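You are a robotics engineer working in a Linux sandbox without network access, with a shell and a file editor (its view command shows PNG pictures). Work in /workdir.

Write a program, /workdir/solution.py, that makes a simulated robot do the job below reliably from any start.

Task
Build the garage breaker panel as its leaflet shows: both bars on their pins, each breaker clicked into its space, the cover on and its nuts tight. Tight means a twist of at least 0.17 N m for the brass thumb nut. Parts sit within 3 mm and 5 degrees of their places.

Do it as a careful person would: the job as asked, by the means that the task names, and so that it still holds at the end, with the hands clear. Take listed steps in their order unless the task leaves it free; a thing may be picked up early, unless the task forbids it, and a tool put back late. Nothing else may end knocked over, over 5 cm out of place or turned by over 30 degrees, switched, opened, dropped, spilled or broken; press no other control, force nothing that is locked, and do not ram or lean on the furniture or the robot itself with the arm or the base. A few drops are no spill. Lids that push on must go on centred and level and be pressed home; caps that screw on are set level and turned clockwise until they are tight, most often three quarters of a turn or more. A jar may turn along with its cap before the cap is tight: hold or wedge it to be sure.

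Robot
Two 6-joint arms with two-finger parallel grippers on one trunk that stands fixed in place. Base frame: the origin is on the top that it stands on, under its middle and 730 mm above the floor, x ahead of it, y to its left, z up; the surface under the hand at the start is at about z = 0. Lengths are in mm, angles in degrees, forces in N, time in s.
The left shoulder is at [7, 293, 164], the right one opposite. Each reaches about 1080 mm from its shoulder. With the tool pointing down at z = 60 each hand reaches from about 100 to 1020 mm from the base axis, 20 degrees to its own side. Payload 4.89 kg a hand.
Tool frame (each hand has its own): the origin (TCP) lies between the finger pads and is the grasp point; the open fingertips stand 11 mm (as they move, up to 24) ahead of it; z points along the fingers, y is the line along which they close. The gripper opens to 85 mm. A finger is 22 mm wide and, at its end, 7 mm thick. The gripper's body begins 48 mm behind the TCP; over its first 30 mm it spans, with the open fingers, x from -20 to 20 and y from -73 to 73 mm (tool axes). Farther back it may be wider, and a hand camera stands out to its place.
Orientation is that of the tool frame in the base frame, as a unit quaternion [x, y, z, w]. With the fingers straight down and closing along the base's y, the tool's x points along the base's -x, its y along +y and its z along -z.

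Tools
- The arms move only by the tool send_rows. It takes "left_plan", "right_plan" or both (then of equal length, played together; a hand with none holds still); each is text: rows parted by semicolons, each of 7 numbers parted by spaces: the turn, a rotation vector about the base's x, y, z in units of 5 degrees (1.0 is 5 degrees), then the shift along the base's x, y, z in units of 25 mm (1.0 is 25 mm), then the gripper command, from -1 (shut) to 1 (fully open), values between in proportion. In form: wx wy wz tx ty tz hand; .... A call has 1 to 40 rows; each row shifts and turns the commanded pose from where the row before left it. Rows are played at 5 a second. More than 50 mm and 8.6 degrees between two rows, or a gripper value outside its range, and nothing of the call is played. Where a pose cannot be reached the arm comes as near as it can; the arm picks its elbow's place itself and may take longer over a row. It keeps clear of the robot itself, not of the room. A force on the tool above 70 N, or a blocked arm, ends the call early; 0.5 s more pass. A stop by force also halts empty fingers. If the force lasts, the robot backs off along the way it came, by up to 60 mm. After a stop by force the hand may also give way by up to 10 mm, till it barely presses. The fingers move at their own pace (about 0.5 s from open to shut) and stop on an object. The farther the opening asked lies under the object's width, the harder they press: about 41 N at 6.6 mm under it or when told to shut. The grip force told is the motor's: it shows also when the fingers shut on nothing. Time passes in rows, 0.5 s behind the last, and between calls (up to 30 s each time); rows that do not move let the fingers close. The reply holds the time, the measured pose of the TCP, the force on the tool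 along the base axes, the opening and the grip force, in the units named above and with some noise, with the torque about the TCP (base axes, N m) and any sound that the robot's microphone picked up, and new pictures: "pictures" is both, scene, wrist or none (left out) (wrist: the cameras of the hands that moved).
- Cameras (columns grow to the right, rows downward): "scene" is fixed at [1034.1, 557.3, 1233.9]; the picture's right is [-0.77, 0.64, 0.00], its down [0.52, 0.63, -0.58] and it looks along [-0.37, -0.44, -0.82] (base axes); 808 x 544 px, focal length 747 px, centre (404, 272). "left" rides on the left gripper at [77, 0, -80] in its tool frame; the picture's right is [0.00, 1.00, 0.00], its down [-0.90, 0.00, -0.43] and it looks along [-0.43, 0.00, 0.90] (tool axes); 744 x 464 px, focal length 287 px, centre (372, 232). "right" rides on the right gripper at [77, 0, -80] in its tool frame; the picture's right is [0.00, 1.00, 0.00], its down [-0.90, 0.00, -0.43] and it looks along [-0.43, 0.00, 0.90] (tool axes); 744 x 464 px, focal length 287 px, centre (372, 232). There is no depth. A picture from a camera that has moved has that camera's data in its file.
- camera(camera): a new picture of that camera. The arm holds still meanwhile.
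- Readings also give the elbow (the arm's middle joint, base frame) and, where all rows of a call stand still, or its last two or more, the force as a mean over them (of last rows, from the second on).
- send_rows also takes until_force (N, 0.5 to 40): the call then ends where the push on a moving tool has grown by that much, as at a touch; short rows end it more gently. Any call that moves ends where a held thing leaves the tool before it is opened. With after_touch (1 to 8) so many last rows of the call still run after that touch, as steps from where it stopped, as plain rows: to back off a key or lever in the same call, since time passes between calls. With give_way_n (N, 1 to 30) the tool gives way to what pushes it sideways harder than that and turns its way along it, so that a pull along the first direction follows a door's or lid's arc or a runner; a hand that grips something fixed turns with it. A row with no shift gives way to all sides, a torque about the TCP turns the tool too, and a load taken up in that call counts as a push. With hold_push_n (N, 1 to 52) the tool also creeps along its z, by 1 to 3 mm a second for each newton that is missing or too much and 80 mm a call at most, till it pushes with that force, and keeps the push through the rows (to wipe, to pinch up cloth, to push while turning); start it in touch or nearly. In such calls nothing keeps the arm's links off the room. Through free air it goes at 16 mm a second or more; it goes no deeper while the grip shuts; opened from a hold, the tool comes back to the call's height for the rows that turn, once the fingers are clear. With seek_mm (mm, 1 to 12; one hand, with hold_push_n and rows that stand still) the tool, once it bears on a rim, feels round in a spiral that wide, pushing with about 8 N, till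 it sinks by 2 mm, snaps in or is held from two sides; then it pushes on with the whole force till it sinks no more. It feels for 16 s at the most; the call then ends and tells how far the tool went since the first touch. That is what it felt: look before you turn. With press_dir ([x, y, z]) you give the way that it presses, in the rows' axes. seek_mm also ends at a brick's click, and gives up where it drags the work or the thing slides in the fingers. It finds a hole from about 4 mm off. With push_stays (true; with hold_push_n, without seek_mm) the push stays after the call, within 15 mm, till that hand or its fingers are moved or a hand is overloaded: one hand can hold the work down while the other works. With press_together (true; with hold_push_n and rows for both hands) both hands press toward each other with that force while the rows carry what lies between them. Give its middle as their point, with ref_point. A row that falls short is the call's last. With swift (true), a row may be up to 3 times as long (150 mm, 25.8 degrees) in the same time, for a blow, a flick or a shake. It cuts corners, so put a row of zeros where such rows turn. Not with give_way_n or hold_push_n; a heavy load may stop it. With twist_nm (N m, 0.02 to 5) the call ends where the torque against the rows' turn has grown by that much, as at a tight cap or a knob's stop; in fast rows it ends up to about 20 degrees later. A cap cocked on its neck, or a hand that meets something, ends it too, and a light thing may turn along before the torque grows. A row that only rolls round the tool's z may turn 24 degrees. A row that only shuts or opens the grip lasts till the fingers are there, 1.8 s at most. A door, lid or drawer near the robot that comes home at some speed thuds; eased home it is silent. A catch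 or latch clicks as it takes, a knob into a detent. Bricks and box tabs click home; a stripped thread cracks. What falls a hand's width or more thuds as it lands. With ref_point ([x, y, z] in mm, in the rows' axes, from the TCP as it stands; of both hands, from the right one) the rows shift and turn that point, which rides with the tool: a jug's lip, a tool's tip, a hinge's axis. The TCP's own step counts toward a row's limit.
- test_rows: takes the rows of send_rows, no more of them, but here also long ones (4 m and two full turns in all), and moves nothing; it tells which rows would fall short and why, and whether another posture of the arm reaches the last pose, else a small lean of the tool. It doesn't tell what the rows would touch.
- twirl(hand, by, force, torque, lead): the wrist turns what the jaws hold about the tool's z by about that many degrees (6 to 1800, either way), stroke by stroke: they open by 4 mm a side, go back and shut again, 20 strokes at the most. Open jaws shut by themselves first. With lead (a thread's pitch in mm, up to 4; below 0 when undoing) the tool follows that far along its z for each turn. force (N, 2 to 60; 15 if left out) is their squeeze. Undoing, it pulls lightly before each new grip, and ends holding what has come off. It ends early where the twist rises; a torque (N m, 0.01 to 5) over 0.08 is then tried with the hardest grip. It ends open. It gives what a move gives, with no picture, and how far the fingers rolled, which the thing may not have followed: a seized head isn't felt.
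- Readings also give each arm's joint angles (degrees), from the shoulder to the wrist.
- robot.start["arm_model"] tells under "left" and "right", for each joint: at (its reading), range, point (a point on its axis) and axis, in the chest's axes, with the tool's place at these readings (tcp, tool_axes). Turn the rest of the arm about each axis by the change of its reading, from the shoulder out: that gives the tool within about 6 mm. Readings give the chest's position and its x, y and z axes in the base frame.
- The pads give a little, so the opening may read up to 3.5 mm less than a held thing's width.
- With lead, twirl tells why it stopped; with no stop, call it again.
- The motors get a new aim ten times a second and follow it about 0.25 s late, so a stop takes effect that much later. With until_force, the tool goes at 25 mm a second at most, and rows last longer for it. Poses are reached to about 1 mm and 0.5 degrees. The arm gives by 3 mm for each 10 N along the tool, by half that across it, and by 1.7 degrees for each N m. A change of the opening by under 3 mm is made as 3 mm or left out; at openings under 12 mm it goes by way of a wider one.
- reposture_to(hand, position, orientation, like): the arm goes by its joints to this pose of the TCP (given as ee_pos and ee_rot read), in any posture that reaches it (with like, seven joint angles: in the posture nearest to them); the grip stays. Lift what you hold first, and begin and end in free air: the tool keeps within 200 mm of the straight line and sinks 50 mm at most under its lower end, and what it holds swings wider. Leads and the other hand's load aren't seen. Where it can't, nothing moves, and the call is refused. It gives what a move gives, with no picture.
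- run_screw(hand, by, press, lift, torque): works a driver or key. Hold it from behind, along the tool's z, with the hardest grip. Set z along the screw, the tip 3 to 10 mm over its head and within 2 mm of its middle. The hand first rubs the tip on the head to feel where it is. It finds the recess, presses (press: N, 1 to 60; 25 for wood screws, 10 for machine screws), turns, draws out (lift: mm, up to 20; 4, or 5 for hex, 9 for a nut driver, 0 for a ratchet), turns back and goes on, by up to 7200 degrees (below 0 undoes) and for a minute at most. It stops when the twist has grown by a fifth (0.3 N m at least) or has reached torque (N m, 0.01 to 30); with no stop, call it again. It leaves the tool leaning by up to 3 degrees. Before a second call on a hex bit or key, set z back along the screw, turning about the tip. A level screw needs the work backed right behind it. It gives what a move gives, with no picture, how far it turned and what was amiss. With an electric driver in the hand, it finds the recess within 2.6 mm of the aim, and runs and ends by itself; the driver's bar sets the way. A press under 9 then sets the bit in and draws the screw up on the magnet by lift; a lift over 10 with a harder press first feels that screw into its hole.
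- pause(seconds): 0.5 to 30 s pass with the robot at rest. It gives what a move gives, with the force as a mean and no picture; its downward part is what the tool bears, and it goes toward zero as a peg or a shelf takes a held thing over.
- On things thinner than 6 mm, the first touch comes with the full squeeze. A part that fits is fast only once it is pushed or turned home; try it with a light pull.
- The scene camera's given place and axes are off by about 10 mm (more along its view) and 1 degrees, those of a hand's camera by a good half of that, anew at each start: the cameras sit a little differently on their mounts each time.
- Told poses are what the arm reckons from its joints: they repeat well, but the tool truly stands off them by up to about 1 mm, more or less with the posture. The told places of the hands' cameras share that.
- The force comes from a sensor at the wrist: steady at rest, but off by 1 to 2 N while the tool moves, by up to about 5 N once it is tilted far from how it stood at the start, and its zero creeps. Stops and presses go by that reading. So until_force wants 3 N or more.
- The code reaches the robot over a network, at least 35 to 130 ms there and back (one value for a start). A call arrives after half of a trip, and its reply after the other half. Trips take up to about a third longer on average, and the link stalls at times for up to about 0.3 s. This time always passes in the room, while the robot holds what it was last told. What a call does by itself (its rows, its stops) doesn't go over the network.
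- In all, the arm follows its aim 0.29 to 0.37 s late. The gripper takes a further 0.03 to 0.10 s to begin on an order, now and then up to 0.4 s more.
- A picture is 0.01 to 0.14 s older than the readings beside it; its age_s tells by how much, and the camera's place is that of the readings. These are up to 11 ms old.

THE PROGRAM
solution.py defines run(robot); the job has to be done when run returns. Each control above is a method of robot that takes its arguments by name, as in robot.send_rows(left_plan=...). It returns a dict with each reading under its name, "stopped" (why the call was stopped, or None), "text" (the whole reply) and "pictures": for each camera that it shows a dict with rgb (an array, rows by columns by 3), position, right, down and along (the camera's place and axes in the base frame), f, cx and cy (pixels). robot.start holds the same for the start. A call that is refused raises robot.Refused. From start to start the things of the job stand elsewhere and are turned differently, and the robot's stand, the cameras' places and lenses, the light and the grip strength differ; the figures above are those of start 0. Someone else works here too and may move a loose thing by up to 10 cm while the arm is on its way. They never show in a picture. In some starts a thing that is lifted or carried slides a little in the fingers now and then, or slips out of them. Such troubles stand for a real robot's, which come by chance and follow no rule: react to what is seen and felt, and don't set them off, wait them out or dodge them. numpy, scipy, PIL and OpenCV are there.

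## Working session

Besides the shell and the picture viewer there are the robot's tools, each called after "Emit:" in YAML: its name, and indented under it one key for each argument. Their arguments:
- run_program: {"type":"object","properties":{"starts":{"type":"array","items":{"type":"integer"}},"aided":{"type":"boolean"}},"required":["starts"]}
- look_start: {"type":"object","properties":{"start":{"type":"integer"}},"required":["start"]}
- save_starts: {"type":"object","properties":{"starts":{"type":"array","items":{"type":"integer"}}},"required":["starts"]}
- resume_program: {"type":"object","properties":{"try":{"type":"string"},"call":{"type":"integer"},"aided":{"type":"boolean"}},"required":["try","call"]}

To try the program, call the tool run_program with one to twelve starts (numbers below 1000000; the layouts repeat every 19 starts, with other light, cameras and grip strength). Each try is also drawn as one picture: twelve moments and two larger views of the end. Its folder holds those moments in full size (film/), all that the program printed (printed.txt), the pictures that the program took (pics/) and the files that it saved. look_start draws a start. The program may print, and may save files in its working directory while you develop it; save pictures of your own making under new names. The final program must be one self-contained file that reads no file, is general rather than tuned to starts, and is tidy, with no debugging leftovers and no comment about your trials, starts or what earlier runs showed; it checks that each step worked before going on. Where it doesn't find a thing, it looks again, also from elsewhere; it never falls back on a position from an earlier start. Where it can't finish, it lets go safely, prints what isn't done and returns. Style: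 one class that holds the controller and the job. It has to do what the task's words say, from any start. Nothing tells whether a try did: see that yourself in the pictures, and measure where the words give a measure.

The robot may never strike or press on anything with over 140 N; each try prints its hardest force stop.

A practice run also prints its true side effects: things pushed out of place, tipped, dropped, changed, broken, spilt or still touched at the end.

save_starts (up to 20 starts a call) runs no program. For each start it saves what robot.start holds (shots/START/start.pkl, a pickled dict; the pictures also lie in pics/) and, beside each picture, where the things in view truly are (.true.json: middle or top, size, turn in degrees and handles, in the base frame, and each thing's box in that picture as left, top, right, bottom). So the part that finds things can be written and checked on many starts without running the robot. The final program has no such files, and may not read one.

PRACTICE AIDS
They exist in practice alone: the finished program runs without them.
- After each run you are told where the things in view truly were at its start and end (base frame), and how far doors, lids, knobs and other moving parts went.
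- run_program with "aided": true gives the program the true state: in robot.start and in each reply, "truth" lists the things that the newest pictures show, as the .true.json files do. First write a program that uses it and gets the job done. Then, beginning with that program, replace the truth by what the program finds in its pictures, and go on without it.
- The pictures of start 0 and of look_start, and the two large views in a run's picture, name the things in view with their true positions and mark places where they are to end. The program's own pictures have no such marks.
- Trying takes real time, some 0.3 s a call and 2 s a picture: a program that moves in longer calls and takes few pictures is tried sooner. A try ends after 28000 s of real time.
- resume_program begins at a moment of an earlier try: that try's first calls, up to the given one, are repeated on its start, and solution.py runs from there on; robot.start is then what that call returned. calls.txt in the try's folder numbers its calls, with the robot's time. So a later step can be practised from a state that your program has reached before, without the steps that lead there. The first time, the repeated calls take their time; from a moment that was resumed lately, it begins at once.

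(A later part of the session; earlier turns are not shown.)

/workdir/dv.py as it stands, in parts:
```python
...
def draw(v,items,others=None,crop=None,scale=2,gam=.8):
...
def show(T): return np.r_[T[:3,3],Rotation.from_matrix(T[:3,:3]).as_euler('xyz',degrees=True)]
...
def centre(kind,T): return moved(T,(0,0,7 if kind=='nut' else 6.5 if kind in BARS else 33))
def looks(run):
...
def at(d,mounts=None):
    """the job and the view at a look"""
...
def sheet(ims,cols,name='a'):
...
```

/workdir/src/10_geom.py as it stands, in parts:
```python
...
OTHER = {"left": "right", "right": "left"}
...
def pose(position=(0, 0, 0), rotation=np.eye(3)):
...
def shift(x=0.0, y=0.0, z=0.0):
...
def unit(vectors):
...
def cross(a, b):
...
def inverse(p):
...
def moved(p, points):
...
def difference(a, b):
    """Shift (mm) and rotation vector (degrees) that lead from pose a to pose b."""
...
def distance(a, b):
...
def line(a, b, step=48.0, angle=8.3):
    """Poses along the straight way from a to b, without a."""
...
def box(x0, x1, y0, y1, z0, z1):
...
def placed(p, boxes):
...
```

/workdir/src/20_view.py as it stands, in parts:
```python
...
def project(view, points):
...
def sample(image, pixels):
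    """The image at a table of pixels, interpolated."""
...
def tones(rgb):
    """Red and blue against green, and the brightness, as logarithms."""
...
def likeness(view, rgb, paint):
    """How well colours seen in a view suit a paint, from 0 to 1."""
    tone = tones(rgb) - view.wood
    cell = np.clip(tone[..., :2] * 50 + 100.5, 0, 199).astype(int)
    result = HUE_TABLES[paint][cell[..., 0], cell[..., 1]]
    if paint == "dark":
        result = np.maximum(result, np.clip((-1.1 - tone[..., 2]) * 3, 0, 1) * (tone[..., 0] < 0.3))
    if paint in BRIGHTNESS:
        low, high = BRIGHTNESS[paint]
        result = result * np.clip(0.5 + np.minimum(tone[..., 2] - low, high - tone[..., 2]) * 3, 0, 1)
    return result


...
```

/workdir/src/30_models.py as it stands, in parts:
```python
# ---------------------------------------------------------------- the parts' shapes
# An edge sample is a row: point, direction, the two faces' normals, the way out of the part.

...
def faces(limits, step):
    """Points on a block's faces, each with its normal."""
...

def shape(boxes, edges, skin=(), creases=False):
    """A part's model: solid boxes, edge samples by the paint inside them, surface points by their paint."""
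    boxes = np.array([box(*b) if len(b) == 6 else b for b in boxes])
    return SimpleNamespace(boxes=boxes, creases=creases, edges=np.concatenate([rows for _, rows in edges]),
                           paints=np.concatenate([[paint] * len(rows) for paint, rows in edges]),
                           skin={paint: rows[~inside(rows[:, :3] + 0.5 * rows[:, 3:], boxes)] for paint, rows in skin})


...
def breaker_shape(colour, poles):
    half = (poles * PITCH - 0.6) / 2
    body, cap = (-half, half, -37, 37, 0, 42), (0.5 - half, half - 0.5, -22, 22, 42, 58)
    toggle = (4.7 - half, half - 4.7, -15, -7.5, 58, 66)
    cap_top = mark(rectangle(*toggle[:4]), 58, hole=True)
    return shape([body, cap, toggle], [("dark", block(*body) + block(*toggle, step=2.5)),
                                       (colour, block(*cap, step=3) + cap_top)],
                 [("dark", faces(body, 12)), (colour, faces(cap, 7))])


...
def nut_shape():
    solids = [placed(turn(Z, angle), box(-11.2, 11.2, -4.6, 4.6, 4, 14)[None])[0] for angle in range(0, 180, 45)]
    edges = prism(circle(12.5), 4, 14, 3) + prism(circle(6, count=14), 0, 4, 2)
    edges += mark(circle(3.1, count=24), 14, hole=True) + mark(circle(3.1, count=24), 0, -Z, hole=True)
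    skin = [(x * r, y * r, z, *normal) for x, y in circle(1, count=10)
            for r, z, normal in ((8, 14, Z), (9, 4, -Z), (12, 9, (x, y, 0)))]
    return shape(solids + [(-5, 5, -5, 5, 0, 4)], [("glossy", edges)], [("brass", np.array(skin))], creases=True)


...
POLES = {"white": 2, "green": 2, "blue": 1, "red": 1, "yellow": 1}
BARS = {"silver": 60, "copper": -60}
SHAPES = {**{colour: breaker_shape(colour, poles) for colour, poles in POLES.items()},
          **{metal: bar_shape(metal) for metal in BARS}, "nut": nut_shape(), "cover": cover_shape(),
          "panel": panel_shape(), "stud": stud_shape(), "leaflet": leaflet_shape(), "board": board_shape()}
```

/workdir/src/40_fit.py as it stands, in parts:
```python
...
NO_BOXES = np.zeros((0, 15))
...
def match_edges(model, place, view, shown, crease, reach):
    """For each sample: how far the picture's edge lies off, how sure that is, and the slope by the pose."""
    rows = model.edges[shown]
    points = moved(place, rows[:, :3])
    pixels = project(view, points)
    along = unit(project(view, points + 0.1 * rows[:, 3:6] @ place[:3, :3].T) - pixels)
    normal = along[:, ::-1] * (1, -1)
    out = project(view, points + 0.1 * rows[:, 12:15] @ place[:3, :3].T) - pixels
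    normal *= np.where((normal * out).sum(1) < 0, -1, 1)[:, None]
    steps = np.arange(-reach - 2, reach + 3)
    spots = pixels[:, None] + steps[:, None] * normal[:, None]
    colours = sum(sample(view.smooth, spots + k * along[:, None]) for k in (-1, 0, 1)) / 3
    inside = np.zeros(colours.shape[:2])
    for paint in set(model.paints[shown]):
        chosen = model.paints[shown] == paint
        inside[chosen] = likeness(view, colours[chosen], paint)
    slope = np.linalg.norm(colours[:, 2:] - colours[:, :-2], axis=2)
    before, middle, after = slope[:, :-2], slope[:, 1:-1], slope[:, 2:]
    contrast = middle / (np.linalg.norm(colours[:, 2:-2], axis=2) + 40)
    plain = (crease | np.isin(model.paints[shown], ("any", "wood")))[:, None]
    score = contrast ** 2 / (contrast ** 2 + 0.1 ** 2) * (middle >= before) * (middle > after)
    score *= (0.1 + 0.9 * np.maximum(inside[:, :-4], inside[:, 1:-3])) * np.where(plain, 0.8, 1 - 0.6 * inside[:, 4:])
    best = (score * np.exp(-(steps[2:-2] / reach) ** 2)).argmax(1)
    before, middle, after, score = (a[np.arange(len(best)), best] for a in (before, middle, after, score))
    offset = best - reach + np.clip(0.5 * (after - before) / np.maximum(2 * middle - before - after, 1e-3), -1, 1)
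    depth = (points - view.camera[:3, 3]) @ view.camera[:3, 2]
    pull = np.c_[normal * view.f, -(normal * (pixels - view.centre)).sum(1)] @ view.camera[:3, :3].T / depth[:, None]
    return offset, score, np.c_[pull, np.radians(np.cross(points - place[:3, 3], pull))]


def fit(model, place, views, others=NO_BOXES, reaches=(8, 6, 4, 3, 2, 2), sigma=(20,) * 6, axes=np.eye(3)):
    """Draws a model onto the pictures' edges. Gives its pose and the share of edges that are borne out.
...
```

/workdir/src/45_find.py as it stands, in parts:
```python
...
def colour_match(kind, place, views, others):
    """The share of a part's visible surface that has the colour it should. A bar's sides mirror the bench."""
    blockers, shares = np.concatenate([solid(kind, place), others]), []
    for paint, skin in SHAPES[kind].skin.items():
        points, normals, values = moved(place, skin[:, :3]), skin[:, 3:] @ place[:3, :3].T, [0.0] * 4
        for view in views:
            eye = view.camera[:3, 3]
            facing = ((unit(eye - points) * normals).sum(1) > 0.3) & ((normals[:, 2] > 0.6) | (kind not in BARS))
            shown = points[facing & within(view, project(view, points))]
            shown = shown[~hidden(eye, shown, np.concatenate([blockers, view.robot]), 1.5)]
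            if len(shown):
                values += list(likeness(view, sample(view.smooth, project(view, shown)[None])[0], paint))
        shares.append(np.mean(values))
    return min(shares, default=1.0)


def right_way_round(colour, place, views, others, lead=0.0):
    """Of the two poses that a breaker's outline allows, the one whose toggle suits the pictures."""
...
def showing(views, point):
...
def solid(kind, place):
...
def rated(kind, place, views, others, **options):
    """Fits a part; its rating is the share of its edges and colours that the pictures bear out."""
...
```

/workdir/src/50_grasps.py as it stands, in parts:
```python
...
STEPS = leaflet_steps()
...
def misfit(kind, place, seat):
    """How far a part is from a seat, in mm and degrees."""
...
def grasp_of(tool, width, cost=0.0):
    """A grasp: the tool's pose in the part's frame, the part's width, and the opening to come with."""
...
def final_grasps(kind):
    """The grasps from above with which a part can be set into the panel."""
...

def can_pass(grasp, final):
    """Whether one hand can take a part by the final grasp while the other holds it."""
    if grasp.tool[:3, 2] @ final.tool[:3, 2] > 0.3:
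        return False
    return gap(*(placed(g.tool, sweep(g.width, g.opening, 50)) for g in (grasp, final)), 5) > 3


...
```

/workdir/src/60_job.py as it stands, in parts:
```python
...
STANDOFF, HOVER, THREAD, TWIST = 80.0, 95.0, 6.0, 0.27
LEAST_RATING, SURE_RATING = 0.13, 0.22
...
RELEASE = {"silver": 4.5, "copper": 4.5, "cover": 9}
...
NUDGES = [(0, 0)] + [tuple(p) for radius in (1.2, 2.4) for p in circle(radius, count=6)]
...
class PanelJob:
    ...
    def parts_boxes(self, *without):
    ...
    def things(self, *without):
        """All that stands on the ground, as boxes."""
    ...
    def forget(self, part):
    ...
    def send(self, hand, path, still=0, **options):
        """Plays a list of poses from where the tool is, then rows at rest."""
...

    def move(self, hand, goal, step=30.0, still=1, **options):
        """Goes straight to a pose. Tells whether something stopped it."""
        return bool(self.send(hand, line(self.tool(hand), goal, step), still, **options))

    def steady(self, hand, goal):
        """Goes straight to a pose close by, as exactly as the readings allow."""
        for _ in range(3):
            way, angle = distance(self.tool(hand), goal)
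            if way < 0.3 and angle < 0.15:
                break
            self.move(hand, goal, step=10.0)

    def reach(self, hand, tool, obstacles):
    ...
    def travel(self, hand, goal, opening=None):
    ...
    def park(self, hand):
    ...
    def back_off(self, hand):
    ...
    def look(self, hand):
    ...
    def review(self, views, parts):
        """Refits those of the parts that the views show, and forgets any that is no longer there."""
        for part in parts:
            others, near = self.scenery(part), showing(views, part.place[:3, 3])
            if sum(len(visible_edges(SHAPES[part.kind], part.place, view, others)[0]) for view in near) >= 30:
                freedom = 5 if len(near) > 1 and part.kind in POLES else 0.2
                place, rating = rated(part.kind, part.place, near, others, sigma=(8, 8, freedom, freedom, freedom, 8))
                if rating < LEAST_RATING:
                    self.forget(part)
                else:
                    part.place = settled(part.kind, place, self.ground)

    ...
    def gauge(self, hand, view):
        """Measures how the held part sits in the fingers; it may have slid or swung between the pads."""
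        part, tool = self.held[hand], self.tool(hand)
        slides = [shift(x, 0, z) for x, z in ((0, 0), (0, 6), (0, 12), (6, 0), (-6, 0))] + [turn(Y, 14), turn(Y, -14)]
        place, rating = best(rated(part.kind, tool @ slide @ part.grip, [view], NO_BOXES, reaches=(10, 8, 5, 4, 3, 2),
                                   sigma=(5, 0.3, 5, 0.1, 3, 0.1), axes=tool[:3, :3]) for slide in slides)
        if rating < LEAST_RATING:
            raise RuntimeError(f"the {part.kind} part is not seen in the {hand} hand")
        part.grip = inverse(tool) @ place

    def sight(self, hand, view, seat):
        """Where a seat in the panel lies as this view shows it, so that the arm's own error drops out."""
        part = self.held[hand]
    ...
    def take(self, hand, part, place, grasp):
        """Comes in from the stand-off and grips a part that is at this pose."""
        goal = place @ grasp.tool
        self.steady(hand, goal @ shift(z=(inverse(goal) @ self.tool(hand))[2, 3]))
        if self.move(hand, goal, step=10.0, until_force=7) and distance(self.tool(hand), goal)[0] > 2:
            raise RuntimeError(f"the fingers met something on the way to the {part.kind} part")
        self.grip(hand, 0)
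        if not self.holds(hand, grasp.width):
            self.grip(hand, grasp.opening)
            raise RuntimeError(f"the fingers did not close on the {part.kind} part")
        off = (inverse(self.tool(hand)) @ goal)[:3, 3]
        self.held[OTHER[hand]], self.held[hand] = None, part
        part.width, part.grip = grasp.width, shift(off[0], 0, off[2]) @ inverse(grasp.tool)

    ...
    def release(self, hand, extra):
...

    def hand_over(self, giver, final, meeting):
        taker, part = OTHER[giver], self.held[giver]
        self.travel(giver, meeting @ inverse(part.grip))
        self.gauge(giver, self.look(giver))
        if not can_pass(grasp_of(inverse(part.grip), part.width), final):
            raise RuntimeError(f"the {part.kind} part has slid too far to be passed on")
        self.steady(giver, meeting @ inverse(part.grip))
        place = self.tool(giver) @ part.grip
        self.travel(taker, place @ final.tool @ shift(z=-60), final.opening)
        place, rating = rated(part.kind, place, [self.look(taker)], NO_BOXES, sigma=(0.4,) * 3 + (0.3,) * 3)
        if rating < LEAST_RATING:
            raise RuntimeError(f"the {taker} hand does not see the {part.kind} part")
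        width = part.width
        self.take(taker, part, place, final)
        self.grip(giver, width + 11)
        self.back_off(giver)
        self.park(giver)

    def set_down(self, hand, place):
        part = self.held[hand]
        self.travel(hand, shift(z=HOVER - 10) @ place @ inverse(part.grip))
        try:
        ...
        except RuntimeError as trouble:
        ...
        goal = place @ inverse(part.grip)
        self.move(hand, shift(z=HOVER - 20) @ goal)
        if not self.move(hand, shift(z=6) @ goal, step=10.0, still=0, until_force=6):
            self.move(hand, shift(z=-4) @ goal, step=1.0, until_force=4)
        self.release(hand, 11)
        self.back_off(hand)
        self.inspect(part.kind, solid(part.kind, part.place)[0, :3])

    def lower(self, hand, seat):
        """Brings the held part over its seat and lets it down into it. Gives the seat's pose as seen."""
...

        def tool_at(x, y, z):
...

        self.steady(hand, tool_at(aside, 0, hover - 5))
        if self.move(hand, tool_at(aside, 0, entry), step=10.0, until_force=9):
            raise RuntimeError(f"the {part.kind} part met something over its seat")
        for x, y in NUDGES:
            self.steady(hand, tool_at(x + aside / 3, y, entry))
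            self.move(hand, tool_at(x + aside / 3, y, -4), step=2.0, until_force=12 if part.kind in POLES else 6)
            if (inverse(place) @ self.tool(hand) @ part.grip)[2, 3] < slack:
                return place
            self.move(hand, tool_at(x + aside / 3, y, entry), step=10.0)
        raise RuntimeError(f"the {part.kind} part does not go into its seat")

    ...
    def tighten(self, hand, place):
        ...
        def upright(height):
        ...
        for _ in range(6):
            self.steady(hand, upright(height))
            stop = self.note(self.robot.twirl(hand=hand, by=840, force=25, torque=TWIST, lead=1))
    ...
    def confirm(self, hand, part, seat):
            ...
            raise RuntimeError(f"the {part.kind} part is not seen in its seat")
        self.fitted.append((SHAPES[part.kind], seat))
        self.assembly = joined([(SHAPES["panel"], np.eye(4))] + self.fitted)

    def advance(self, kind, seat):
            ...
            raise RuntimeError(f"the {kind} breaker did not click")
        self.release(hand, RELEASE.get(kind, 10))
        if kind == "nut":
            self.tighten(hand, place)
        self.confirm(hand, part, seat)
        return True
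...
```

```bash
cd /workdir && cat > /tmp/t.py <<'E'
from dv import *
ims=[]
for r in (0,13):
    L=looks(f'011_start{r}'); ns=[n for n,d in L.items() if d['stack']=='hand_over>look']
    for a,b in zip(ns[::2],ns[1::2]):
        Ja,va=at(L[a]); Jb,vb=at(L[b]); g=L[a]['hand']; pa,pb=Ja.held[g],Jb.held[g]
        tool=Jb.tool(g)
        # giver's view carried to where the giver stands at the second look
        M=tool@inverse(Ja.tool(g)); va.camera=M@va.camera; va.robot=placed(M,va.robot)
        out=[]
        for V in ([va],[vb],[va,vb]):
            T,q=fit(SHAPES[pa.kind],tool@pa.grip,V,NO_BOXES,reaches=(10, 8, 5, 4, 3, 2),sigma=(5, 0.5, 5, 0.1, 3, 0.1), axes=tool[:3, :3])
            w,ro=difference(pa.grip,inverse(tool)@T); out.append('%s %5.1f q%.2f c%.2f'%(w.round(1),ro[1],q,colour_match(pa.kind,T,V,NO_BOXES)))
        c=[np.array(t['centre'])-centre(pa.kind,T) for t in L[b]['truth'] if t['name'].startswith(pa.kind)]
        print(r,a,pa.kind,' | '.join(out),(min(c,key=np.linalg.norm)@tool[:3,:3]).round(1), 'flip' if distance(T,right_way_round(pa.kind,T,[vb],NO_BOXES))[1]>90 else '')
        if (r,pa.kind) in ((0,'blue'),(13,'yellow')) and len(ims)<12:
            ims+=[draw(v,[(SHAPES[pa.kind],T)],crop=(centre(pa.kind,T),190),scale=2) for v in (va,vb)]
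sheet(ims,4)
E
python - < /tmp/t.py
```

```text
0 85 white [-0.6 -0.1  1.9]   0.4 q0.65 c0.89 | [-1.2  1.  -0.3]  -0.3 q0.61 c0.42 | [0.2 0.4 0.9]   0.3 q0.45 c0.70 [-0.1  0.2 -0.5] 
0 146 red [-1.5 -0.   2.1]   0.3 q0.62 c0.85 | [-3.3  0.7 -0.6]  -0.1 q0.60 c0.38 | [-0.8  0.3  1.3]   0.6 q0.46 c0.65 [ 0.6 -0.3 -0.5] 
0 185 blue [-1.3  0.3  2.3]   1.5 q0.58 c0.84 | [ 3.4 -0.8  0.3]   6.3 q0.55 c0.61 | [-1.1  0.2  1.9]   1.9 q0.28 c0.68 [ 2.  -0.4  1.8] 
0 242 blue [-1.2 -0.2  1.8]  -0.4 q0.64 c0.86 | [-2.3  0.6 -0.2]  -0.4 q0.61 c0.43 | [-0.5  0.2  1.3]   0.2 q0.49 c0.67 [ 0.9 -0.4 -0.6] 
0 286 yellow [-1.4  0.3  2.6]  -0.8 q0.53 c0.84 | [ 1.5 -1.1  0.1]  -0.1 q0.47 c0.29 | [-0.9  0.   1.3]   0.1 q0.34 c0.63 [-0.1 -0.8 -0.7] 
0 343 yellow [-0.8 -0.2  1.8]  -0.1 q0.61 c0.85 | [-1.7  0.7 -0.5]  -0.4 q0.50 c0.37 | [-0.1  0.1  1.1]   0.4 q0.42 c0.62 [ 0.5 -0.3 -1.3] 
0 382 green [ 1.   0.5 -1.5]  -0.2 q0.12 c0.00 | [ 3.6 -0.8  6.9]  -2.1 q0.56 c0.42 | [ 2.4 -0.7  2. ]   4.5 q0.36 c0.80 [-0.3  1.   1.4] 
0 421 red [-2.5  0.4  2.6]  -1.0 q0.61 c0.84 | [ 1.4 -0.8 -0.6]   0.2 q0.55 c0.32 | [-1.5 -0.1  0.6]   0.5 q0.39 c0.65 [ 0.3  0.5 -0.9] 
0 478 red [-1.5 -0.   1.9]   0.2 q0.63 c0.85 | [-2.6  1.  -0.3]  -0.0 q0.57 c0.37 | [-0.8  0.3  1.4]   0.7 q0.45 c0.65 [ 0.2  0.3 -0.9] 
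0 551 blue [-1.1 -0.1  1.9]  -0.1 q0.63 c0.86 | [-2.4  0.9 -0.3]   0.0 q0.61 c0.39 | [-0.3  0.3  1.1]   0.4 q0.46 c0.64 [ 1.   0.  -0.4] 
0 590 red [-1.3  0.2  2.5]  -0.7 q0.50 c0.84 | [ 1.8 -0.8 -0.4]   0.2 q0.54 c0.33 | [ 0.9 -0.7 -0.2]   0.5 q0.45 c0.61 [-2.2  1.   0.5] 
0 647 red [-1.3 -0.   1.7]  -0.2 q0.65 c0.85 | [-2.8  0.9 -0.6]  -0.7 q0.57 c0.34 | [-0.8  0.2  1.3]   0.1 q0.47 c0.61 [ 0.5 -0.3 -0.7] 
13 129 red [-1.9 -0.3  2.7]  -0.4 q0.71 c0.84 | [ 2.1  0.7 -1.9]   0.7 q0.53 c0.49 | [ 0.6  0.6 -2. ]   1.9 q0.41 c0.76 [-1.5  0.2  0.7] 
13 191 yellow [-0.8 -0.2  2. ]  -0.4 q0.67 c0.83 | [ 1.9  0.5 -0.2]  -1.2 q0.38 c0.57 | [ 1.5  0.7 -2.2]   1.5 q0.37 c0.67 [-2.   0.2  1.8] flip
13 277 yellow [-1.5 -0.4  1.9]   0.8 q0.71 c0.77 | [ 0.7 -0.5 -0.9]   0.4 q0.38 c0.49 | [ 0.3 -0.9 -0.8]   2.8 q0.42 c0.71 [-0.3  0.9  1.1] 
13 335 yellow [-1.   0.2  1.4]  -0.9 q0.61 c0.69 | [-2.2 -0.2 -1.6]  -1.2 q0.41 c0.46 | [-0.4  0.3  0.8]  -0.5 q0.39 c0.58 [ 0.9 -0.2 -0.4] 
```

View /workdir/v/a.png

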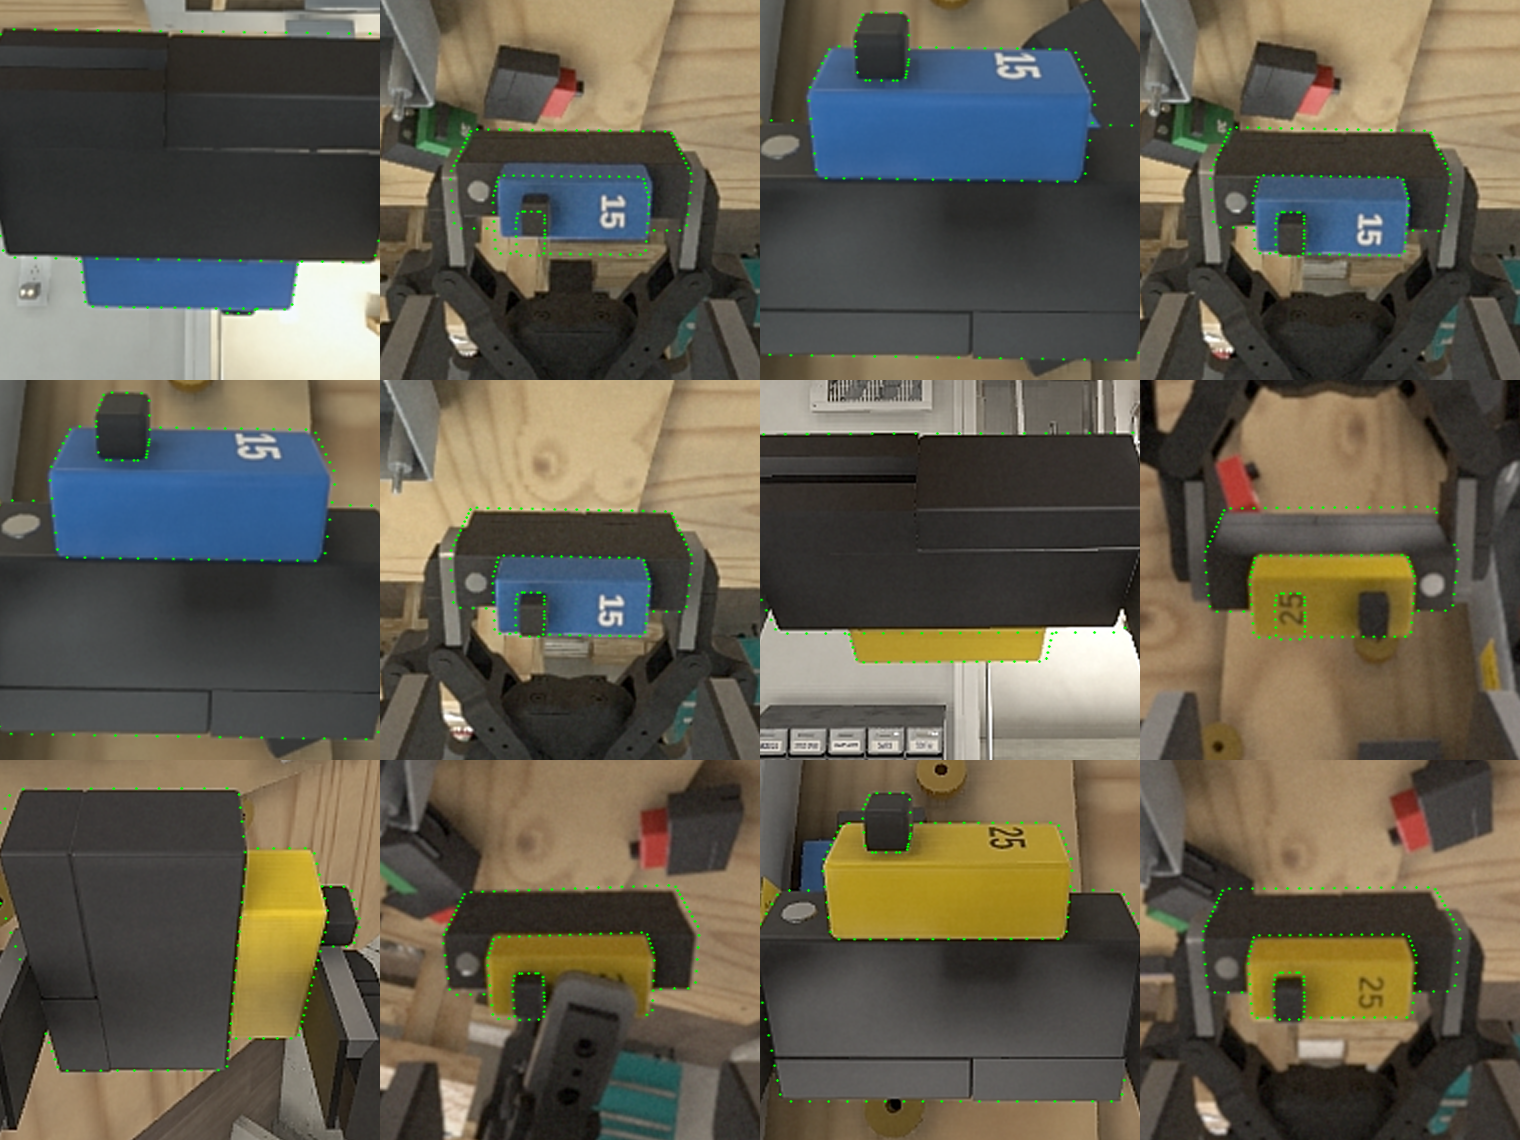

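```bash
cd /workdir && cat > /tmp/t.py <<'E'
from dv import *
import copy
items=[]
for r in (0,13,17):
    L=looks(f'011_start{r}'); prev=None
    for n,d in L.items():
        if d['stack'] in('hand_over>look','lower>look','set_down>look','let_go>put_away>set_down>look'):
            J,v=at(d); h=d['hand']
            if J.held[h]: items.append((d['stack'][:5],J.held[h].kind,v,J.tool(h),J.held[h].grip)); prev=J.held[h].grip
            else: g=OTHER[h]; items.append(('taker',J.held[g].kind,v,J.tool(g),prev))
base={k:copy.deepcopy(SHAPES[k]) for k in SHAPES}
for ins in (0,.3,.6,.9):
    res={}
    for k,m in base.items():
        e=m.edges.copy(); sharp=abs((e[:,6:9]*e[:,9:12]).sum(1))<.5
        e[sharp,:3]-=ins*unit(e[sharp,12:15]); SHAPES[k].edges=e
    for who,kind,v,tool,grip in items:
        T,q=fit(SHAPES[kind],tool@grip,[v],NO_BOXES,reaches=(10, 8, 5, 4, 3, 2),sigma=(5, 0.5, 5, 0.1, 3, 0.1), axes=tool[:3, :3])
        c0,c1=[solid(kind,t)[0,:3] for t in (tool@grip,T)]; ray=unit(c0-v.camera[:3,3])
        res.setdefault((who,'breaker' if kind in POLES else 'bar' if kind in BARS else kind),[]).append(((c1-c0)@ray,np.linalg.norm(np.cross(c1-c0,ray)),q))
    print(ins,{k:(len(a),*np.median(a,0).round(2).tolist()) for k,a in res.items()})
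# colour of the dark body in taker's views
for who,kind,v,tool,grip in items:
    if who=='taker':
        sk=SHAPES[kind].skin['dark']; T=tool@grip; P=moved(T,sk[:,:3]); ok=((unit(v.camera[:3,3]-P)*(sk[:,3:]@T[:3,:3].T)).sum(1)>.3)
        t=tones(sample(v.smooth,project(v,P[ok])[None])[0])-v.wood; print(kind,np.percentile(t,(25,75),axis=0).ravel(),v.wood)
E
python - < /tmp/t.py
```

```text
0 {('lower', 'bar'): (6, -0.01, 0.51, 0.52), ('hand_', 'breaker'): (16, 2.3, 0.54, 0.63), ('taker', 'breaker'): (16, 1.89, 1.02, 0.55), ('lower', 'breaker'): (15, 2.17, 0.5, 0.58), ('let_g', 'breaker'): (6, -0.1, 0.57, 0.54), ('set_d', 'breaker'): (1, 3.34, 0.48, 0.49), ('lower', 'cover'): (1, -0.04, 0.67, 0.43), ('lower', 'nut'): (4, 1.44, 0.18, 0.46), ('set_d', 'bar'): (1, 0.5, 0.19, 0.34)}
0.3 {('lower', 'bar'): (6, -0.58, 0.55, 0.54), ('hand_', 'breaker'): (16, 1.21, 0.46, 0.62), ('taker', 'breaker'): (16, 0.21, 1.08, 0.56), ('lower', 'breaker'): (15, 0.87, 0.5, 0.5), ('let_g', 'breaker'): (6, -1.13, 0.62, 0.57), ('set_d', 'breaker'): (1, 1.9, 0.19, 0.54), ('lower', 'cover'): (1, -0.5, 0.73, 0.44), ('lower', 'nut'): (4, -0.63, 0.16, 0.46), ('set_d', 'bar'): (1, -0.74, 0.23, 0.36)}
0.6 {('lower', 'bar'): (6, -2.95, 0.52, 0.53), ('hand_', 'breaker'): (16, 0.3, 0.25, 0.65), ('taker', 'breaker'): (16, -0.83, 1.14, 0.64), ('lower', 'breaker'): (15, 0.59, 0.65, 0.5), ('let_g', 'breaker'): (6, -2.15, 0.79, 0.0), ('set_d', 'breaker'): (1, 1.26, 0.07, 0.76), ('lower', 'cover'): (1, -0.53, 0.33, 0.56), ('lower', 'nut'): (4, -2.57, 0.15, 0.44), ('set_d', 'bar'): (1, -1.34, 0.15, 0.34)}
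0.9 {('lower', 'bar'): (6, -0.84, 0.45, 0.52), ('hand_', 'breaker'): (16, 0.0, 0.0, 0.0), ('taker', 'breaker'): (16, 0.0, 0.0, 0.0), ('lower', 'breaker'): (15, 0.0, 0.0, 0.0), ('let_g', 'breaker'): (6, 0.0, 0.0, 0.0), ('set_d', 'breaker'): (1, 0.0, 0.0, 0.0), ('lower', 'cover'): (1, -0.28, 0.41, 0.82), ('lower', 'nut'): (4, -3.49, 0.2, 0.4), ('set_d', 'bar'): (1, -1.18, 0.2, 0.35)}
white [-0.13  0.1  -1.18 -0.03  0.22 -1.  ] [ 0.17 -0.34  4.85]
red [-0.06  0.1  -1.2   0.01  0.16 -1.11] [ 0.17 -0.34  4.89]
blue [-0.34  0.09 -1.1  -0.04  0.56 -0.6 ] [ 0.17 -0.34  4.87]
blue [-0.14  0.11 -1.17 -0.03  0.27 -1.09] [ 0.17 -0.34  4.93]
yellow [-0.07 -0.06 -1.18  0.01  0.11 -1.06] [ 0.17 -0.34  4.94]
yellow [-0.06 -0.07 -1.21  0.01  0.13 -1.03] [ 0.17 -0.34  4.86]
green [-0.55 -0.21 -0.97 -0.15  0.22 -0.44] [ 0.17 -0.34  4.93]
red [-0.05  0.1  -1.19  0.02  0.15 -0.94] [ 0.17 -0.34  4.96]
red [-0.05  0.07 -1.23  0.03  0.16 -1.12] [ 0.17 -0.34  4.94]
blue [-0.13  0.09 -1.2  -0.02  0.25 -1.1 ] [ 0.17 -0.34  4.95]
red [-0.04  0.06 -1.24  0.03  0.13 -1.05] [ 0.17 -0.34  4.94]
red [-0.05  0.08 -1.21  0.05  0.14 -1.14] [ 0.17 -0.34  4.94]
red [-0.08  0.1  -1.19 -0.    0.19 -0.98] [ 0.22 -0.33  4.82]
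yellow [-0.16  0.13 -0.8  -0.07  0.29 -0.32] [ 0.22 -0.34  4.77]
yellow [-0.09  0.04 -1.25 -0.02  0.15 -0.45] [ 0.22 -0.33  4.66]
yellow [-0.09  0.03 -1.22  0.    0.16 -0.92] [ 0.22 -0.33  4.75]
```

```bash
cd /workdir && python - <<'E'
import re
p='/workdir/src/30_models.py'; s=open(p).read()
s=s.replace('''def shape(boxes, edges, skin=(), creases=False):
    """A part's model: solid boxes, edge samples by the paint inside them, surface points by their paint."""
    boxes = np.array([box(*b) if len(b) == 6 else b for b in boxes])
    return SimpleNamespace(boxes=boxes, creases=creases, edges=np.concatenate([rows for _, rows in edges]),
''','''def shape(boxes, edges, skin=(), creases=False, rounding=0.01):
    """A part's model: solid boxes, edge samples by the paint inside them, surface points by their paint."""
    boxes = np.array([box(*b) if len(b) == 6 else b for b in boxes])
    samples = np.concatenate([rows for _, rows in edges])
    samples[:, 12:] = rounding * unit(samples[:, 12:])
    return SimpleNamespace(boxes=boxes, creases=creases, edges=samples,
''')
s=s.replace('''(colour, faces(cap, 7))])''','''(colour, faces(cap, 7))], rounding=0.45)''')
s=s.replace('''[("glossy", edges)], [("brass", np.array(skin))], creases=True)''','''[("glossy", edges)], [("brass", np.array(skin))],
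                 creases=True, rounding=0.2)''')
s=s.replace("the two faces' normals, the way out of the part.","the two faces' normals, the way out from its rounded edge.")
open(p,'w').write(s)
p='/workdir/src/40_fit.py'; s=open(p).read()
s=s.replace('''    points = moved(place, rows[:, :3])
    pixels''','''    points = moved(place, rows[:, :3] - rows[:, 12:15])
    pixels''')
open(p,'w').write(s)
p='/workdir/src/20_view.py'; s=open(p).read()
s=s.replace("np.clip((-1.1 - tone[..., 2]) * 3, 0, 1)","np.clip((-0.95 - tone[..., 2]) * 4, 0, 1)")
open(p,'w').write(s)
p='/workdir/src/45_find.py'; s=open(p).read()
s=s.replace("place[:3, :3].T, [0.0] * 4","place[:3, :3].T, [0.5] * 4")
open(p,'w').write(s)
E
cat > /tmp/t.py <<'E'
from dv import *
L=looks('011_start13'); ims=[]
for n,d in L.items():
    if (d['stack'].startswith('pick') and 170<n<191) or d['stack'].startswith('get_b'):
        J,v=at(d,L[max(L)]['state']['mounts']); J2,_=at([e for m,e in L.items() if 170<m<191 and e['stack'].startswith('pick')][0])
        p=[p for p in J2.loose if p.kind=='yellow'][0]
        if showing([v],p.place[:3,3]): ims.append(draw(v,[(SHAPES['yellow'],p.place)],crop=(centre('yellow',p.place),150),scale=2 if n>100 else 5))
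print(show(p.place)); sheet(ims,5)
E
python - < /tmp/t.py
```

```text
[ 690.66 -382.3    26.24 -165.5    73.4   177.96]
```

View /workdir/v/a.png

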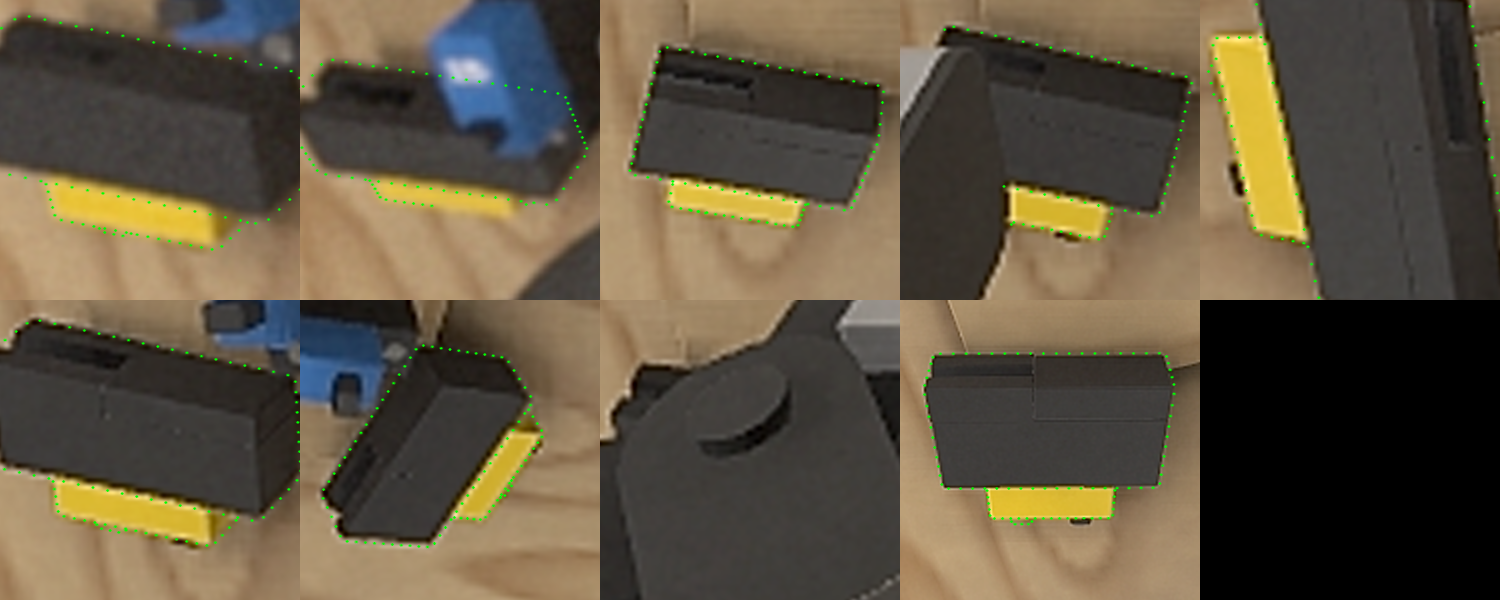

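```bash
cd /workdir && python - <<'E'
p='/workdir/src/60_job.py'; s=open(p).read()
def rep(a,b,n=1):
    global s
    assert s.count(a)>=1,a
    if n==1: assert s.count(a)==1,(s.count(a),a)
    s=s.replace(a,b)
rep('''    def move(self, hand, goal, step=30.0, still=1, **options):
        """Goes straight to a pose. Tells whether something stopped it."""
        return bool(self.send(hand, line(self.tool(hand), goal, step), still, **options))

    def steady(self, hand, goal):
        """Goes straight to a pose close by, as exactly as the readings allow."""
        for _ in range(3):
            way, angle = distance(self.tool(hand), goal)
            if way < 0.3 and angle < 0.15:
                break
            self.move(hand, goal, step=10.0)
''','''    def move(self, hand, *goals, step=30.0, still=1, **options):
        """Goes straight from pose to pose. Tells whether something stopped it."""
        path = [p for start, goal in zip((self.tool(hand), *goals), goals) for p in line(start, goal, step)]
        return bool(self.send(hand, path, still, **options))
''')
rep("for view in near) >= 30:","for view in near) >= 45:")
rep('''        """Measures how the held part sits in the fingers; it may have slid or swung between the pads."""
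        part, tool = self.held[hand], self.tool(hand)
''','''        """Measures how the held part sits in the fingers; it may have slid or swung between the pads."""
        part, tool = self.held[hand], self.tool(hand)
''')
rep('''                                   sigma=(5, 0.3, 5, 0.1, 3, 0.1), axes=tool[:3, :3]) for slide in slides)
        if rating < LEAST_RATING:
            raise RuntimeError(f"the {part.kind} part is not seen in the {hand} hand")
        part.grip = inverse(tool) @ place
''','''                                   sigma=(5, 0.3, 5, 0.1, 3, 0.1), axes=tool[:3, :3]) for slide in slides)
        if rating < LEAST_RATING:
            raise RuntimeError(f"the {part.kind} part is not seen in the {hand} hand")
        if part.kind in POLES:
            place = right_way_round(part.kind, place, [view], NO_BOXES, 0.2)
        part.grip = inverse(tool) @ place
''')
rep('''        self.steady(hand, goal @ shift(z=(inverse(goal) @ self.tool(hand))[2, 3]))
        if self.move(hand, goal, step=10.0, until_force=7) and distance(self.tool(hand), goal)[0] > 2:
''','''        lined_up = goal @ shift(z=(inverse(goal) @ self.tool(hand))[2, 3] + 10)
        if self.move(hand, lined_up, goal, step=10.0, until_force=7) and distance(self.tool(hand), goal)[0] > 2:
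''')
a=s.index("    def hand_over("); b=s.index("    def set_down(")
s=s[:a]+'''    def hand_over(self, giver, final, meeting):
        taker, part = OTHER[giver], self.held[giver]
        self.travel(giver, meeting @ inverse(part.grip))
        self.travel(taker, meeting @ final.tool @ shift(z=-60), final.opening)
        self.gauge(giver, self.look(taker))
        place, width = self.tool(giver) @ part.grip, part.width
        final = min(final_grasps(part.kind), key=lambda g: distance(place @ g.tool, self.tool(taker))[1])
        if not can_pass(grasp_of(inverse(part.grip), width), final, 0):
            raise RuntimeError(f"the {part.kind} part has slid too far to be passed on")
        self.take(taker, part, place, final)
        self.grip(giver, width + 11)
        self.back_off(giver)
        self.park(giver)

'''+s[b:]
rep('''        self.move(hand, shift(z=HOVER - 20) @ goal)
        if not self.move(hand, shift(z=6) @ goal, step=10.0, still=0, until_force=6):''','''        if not self.move(hand, shift(z=HOVER - 20) @ goal, shift(z=6) @ goal, step=10.0, still=0, until_force=6):''')
rep('''        self.steady(hand, tool_at(aside, 0, hover - 5))
        if self.move(hand, tool_at(aside, 0, entry), step=10.0, until_force=9):
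            raise RuntimeError(f"the {part.kind} part met something over its seat")
        for x, y in NUDGES:
            self.steady(hand, tool_at(x + aside / 3, y, entry))
            self.move(hand, tool_at(x + aside / 3, y, -4), step=2.0, until_force=12 if part.kind in POLES else 6)
            if (inverse(place) @ self.tool(hand) @ part.grip)[2, 3] < slack:
                return place
            self.move(hand, tool_at(x + aside / 3, y, entry), step=10.0)
''','''        if self.move(hand, tool_at(aside, 0, hover - 5), tool_at(aside, 0, entry), step=10.0, until_force=9):
            raise RuntimeError(f"the {part.kind} part met something over its seat")
        for x, y in NUDGES:
            self.move(hand, tool_at(x + aside / 3, y, entry), tool_at(x + aside / 3, y, -4), step=2.0,
                      until_force=12 if part.kind in POLES else 6)
            height = (inverse(place) @ self.tool(hand) @ part.grip)[2, 3]
            if height < slack:
                return place
            self.move(hand, shift(z=entry - height) @ self.tool(hand), step=10.0)
''')
rep("            self.steady(hand, upright(height))","            self.move(hand, upright(height))")
rep('''        self.back_off(hand)
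        view = self.look(hand)
        place = self.sight(hand, view, seat)
        found, rating = rated(part.kind, place, [view], self.parts_boxes(), reaches=(6, 5, 4, 3, 2),''','''        self.back_off(hand)
        view = self.look(hand)
        place = self.sight(hand, view, seat)
        found, rating = rated(part.kind, place, [view], self.things(part), reaches=(6, 5, 4, 3, 2),''')
rep('''        self.fitted.append((SHAPES[part.kind], seat))
''','''        self.forget(part)
        self.fitted.append((SHAPES[part.kind], seat))
''')
rep('''        self.release(hand, RELEASE.get(kind, 10))
        if kind == "nut":''','''        self.release(hand, RELEASE.get(kind, 10))
        part.place = self.panel @ seat
        self.loose.append(part)
        if kind == "nut":''')
open(p,'w').write(s)
p='/workdir/src/50_grasps.py'; s=open(p).read()
rep('def can_pass(grasp, final):','def can_pass(grasp, final, margin=3.0):')
rep('for g in (grasp, final)), 5) > 3','for g in (grasp, final)), 5) > margin')
open(p,'w').write(s)
E
cat > /tmp/t.py <<'E'
from dv import *
for r in (0,13,17):
    L=looks(f'011_start{r}'); out=[]
    for n,d in L.items():
        if d['stack']=='confirm>look':
            J,v=at(d); kind,seat=STEPS[len(J.fitted)]; part=SimpleNamespace(kind=kind,place=J.panel@seat); J.loose.append(part)
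            place=J.sight(d['hand'],v,seat)
            T,q=fit(SHAPES[kind],place,[v],J.things(part),reaches=(6, 5, 4, 3, 2),sigma=(2, 2, 2, 0.5, 0.5, 1))
            out.append('%s q%.2f c%.2f %.1f %.1f'%(kind,q,colour_match(kind,T,[v],J.things(part)),*misfit(kind,T,place)))
    print(r,'; '.join(out))
    out=[]
    ns=[n for n,d in L.items() if d['stack']=='hand_over>look']
    for a,b in zip(ns[::2],ns[1::2]):
        Ja,va=at(L[a]); J,v=at(L[b]); g=L[a]['hand']; J.held[g].grip=before=Ja.held[g].grip; kind=J.held[g].kind
        try: J.gauge(g,v)
        except RuntimeError as e: print(e)
        T=J.tool(g)@J.held[g].grip
        c=[np.array(t['centre'])-centre(kind,T) for t in L[b]['truth'] if t['name'].startswith(kind)]
        print('  ',kind,np.r_[difference(before,J.held[g].grip)].round(1),'%.2f'%rated(kind,T,[v],NO_BOXES,reaches=(2,))[1],min(c,key=np.linalg.norm).round(1))
E
python - < /tmp/t.py; cat detect_test.txt
```

```text
0 silver q0.61 c0.94 1.2 0.1; copper q0.71 c0.76 0.5 0.1; white q0.60 c0.86 1.7 0.1; blue q0.48 c0.93 1.8 0.2; red q0.61 c0.73 0.9 0.2; blue q0.59 c0.73 0.9 0.4; yellow q0.55 c0.73 1.2 0.2; green q0.58 c0.77 1.3 0.1; red q0.55 c0.71 1.5 0.1; blue q0.53 c0.71 1.6 0.1; red q0.57 c0.71 1.4 0.1; blue q0.61 c0.78 1.6 0.1; cover q0.56 c0.97 1.0 0.4; nut q0.40 c0.75 0.9 0.0; nut q0.45 c0.78 1.3 0.0; nut q0.42 c0.80 0.9 0.0; nut q0.42 c0.85 1.2 0.0
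   white [ 1.4  0.9  0.4  0.  -1.   0.1] 0.49 [-0.3 -1.4 -0.3]
   red [-0.5  0.6  0.6 -0.  -0.3  0.1] 0.51 [-0.6 -0.   0.4]
   blue [ 1.3 -0.7  0.8 -0.   7.   0.1] 0.48 [-0.4  0.3  0.5]
   blue [ 0.1  0.5  0.6  0.  -1.1  0. ] 0.50 [-0.7 -0.4  0.7]
   yellow [-0.6 -0.9  1.  -0.   0.3  0.1] 0.42 [-0.1  0.   0.7]
   yellow [ 0.2  0.6  0.5  0.  -0.7  0.1] 0.45 [-0.8 -0.8  1. ]
   green [ 1.4 -0.6  7.5 -0.  -1.7  0.1] 0.48 [-1.  -0.9 -0.1]
   red [-1.6 -0.6  0.6 -0.   0.7  0. ] 0.49 [-1.  -1.   0.5]
   red [-0.5  0.8  0.8  0.  -0.3  0.1] 0.52 [-0.3 -0.8  0.5]
   blue [ 0.2  0.7  0.6  0.  -0.6  0.1] 0.54 [-0.5 -0.   0.7]
   red [-0.6 -0.7  0.4 -0.   0.9  0.1] 0.50 [-0.9  0.3  0.8]
   red [-0.4  0.7  0.6  0.  -0.8  0.1] 0.51 [-0.8 -0.4  0.5]
13 silver q0.64 c0.95 0.4 0.2; copper q0.70 c0.74 1.7 0.3; white q0.64 c0.90 1.6 0.3; blue q0.61 c0.83 1.1 0.1; red q0.55 c0.80 1.2 0.3; blue q0.53 c0.95 1.6 0.1; yellow q0.45 c0.82 1.5 0.2
   red [-0.7  0.6 -0.8  0.   1.2 -0.1] 0.49 [-0.2  0.1  0.2]
   yellow [  -0.6    0.3   -0.3 -174.6    0.    43.6] 0.34 [-0.5  1.1 -1.6]
   yellow [ 1.1 -0.2 -0.7  0.   0.2  0. ] 0.51 [ 1.   0.8 -0.5]
   yellow [-0.2 -0.1 -0.7  0.  -1.7  0. ] 0.47 [0.3 0.7 0.2]
17 silver q0.60 c0.95 0.3 0.3; copper q0.69 c0.78 0.8 0.1
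from dv import *
import sys,dv
class R:
    class Refused(Exception): pass
def job(s):
    r=R(); r.start=pickle.load(open(f'shots/{s}/start.pkl','rb')); return PanelJob(r)
S=[int(a) for a in sys.argv[2:]] or list(range(19))
for s in S[int(sys.argv[1])::2]:
    V=views(s); V=[v for k,v in enumerate(V) if k not in (3,9)]; tr=data.truth(s); t0=time.time()
    J=job(s); J.survey=lambda sp:V[2:]; J.move=J.park=lambda *a,**k:None; it=iter(V); J.view_of=lambda *a:next(it)
    M=pickle.load(open(f'v/cal{s}.pkl','rb')); dv.calibrate=lambda v:M
    VA=views(s,False); J.close_looks=lambda c:(log.append("INSPECT"),sorted([v for v in showing(VA,c) if not hidden(v.camera[:3,3],c[None],v.robot)[0]],key=lambda v:np.linalg.norm(v.camera[:3,3]-c))[:3])[1]
    log=[]; fp=dv.__dict__.setdefault('fp0',dv.find_parts)
    def spy(kind,n,*a):
        t=time.time();F=fp(kind,n,*a); log.append(kind[:3]+' '+' '.join(('|' if k==n else '')+'%.2f'%q for k,(T,q) in enumerate(F[:n+1]) if k>=n-1)); return F
    dv.find_parts=spy
    if len(S)==1:
        import cProfile; cProfile.run('J.get_bearings()','/tmp/prof'); import pstats; pstats.Stats('/tmp/prof').sort_stats('cumtime').print_stats(28)
    else: J.get_bearings()
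    E=[]
    for t in tr:
        P=[p for p in J.loose if p.kind!='cover' and t['name'].startswith(NAMES[p.kind])]
        if P: E.append(min(np.linalg.norm(t['centre']-centre(p.kind,p.place)) for p in P))
    print(s,round(time.time()-t0),len(J.loose),'maxerr %.1f'%max(E),'; '.join(log),[quarter_turns(p.place) for p in J.loose if p.kind in (*BARS,'nut')],flush=True)
    pickle.dump({k:getattr(J,k) for k in ('board','panel','bare_wood','ground','room','loose')},open(f'v/job{s}.pkl','wb'))
```

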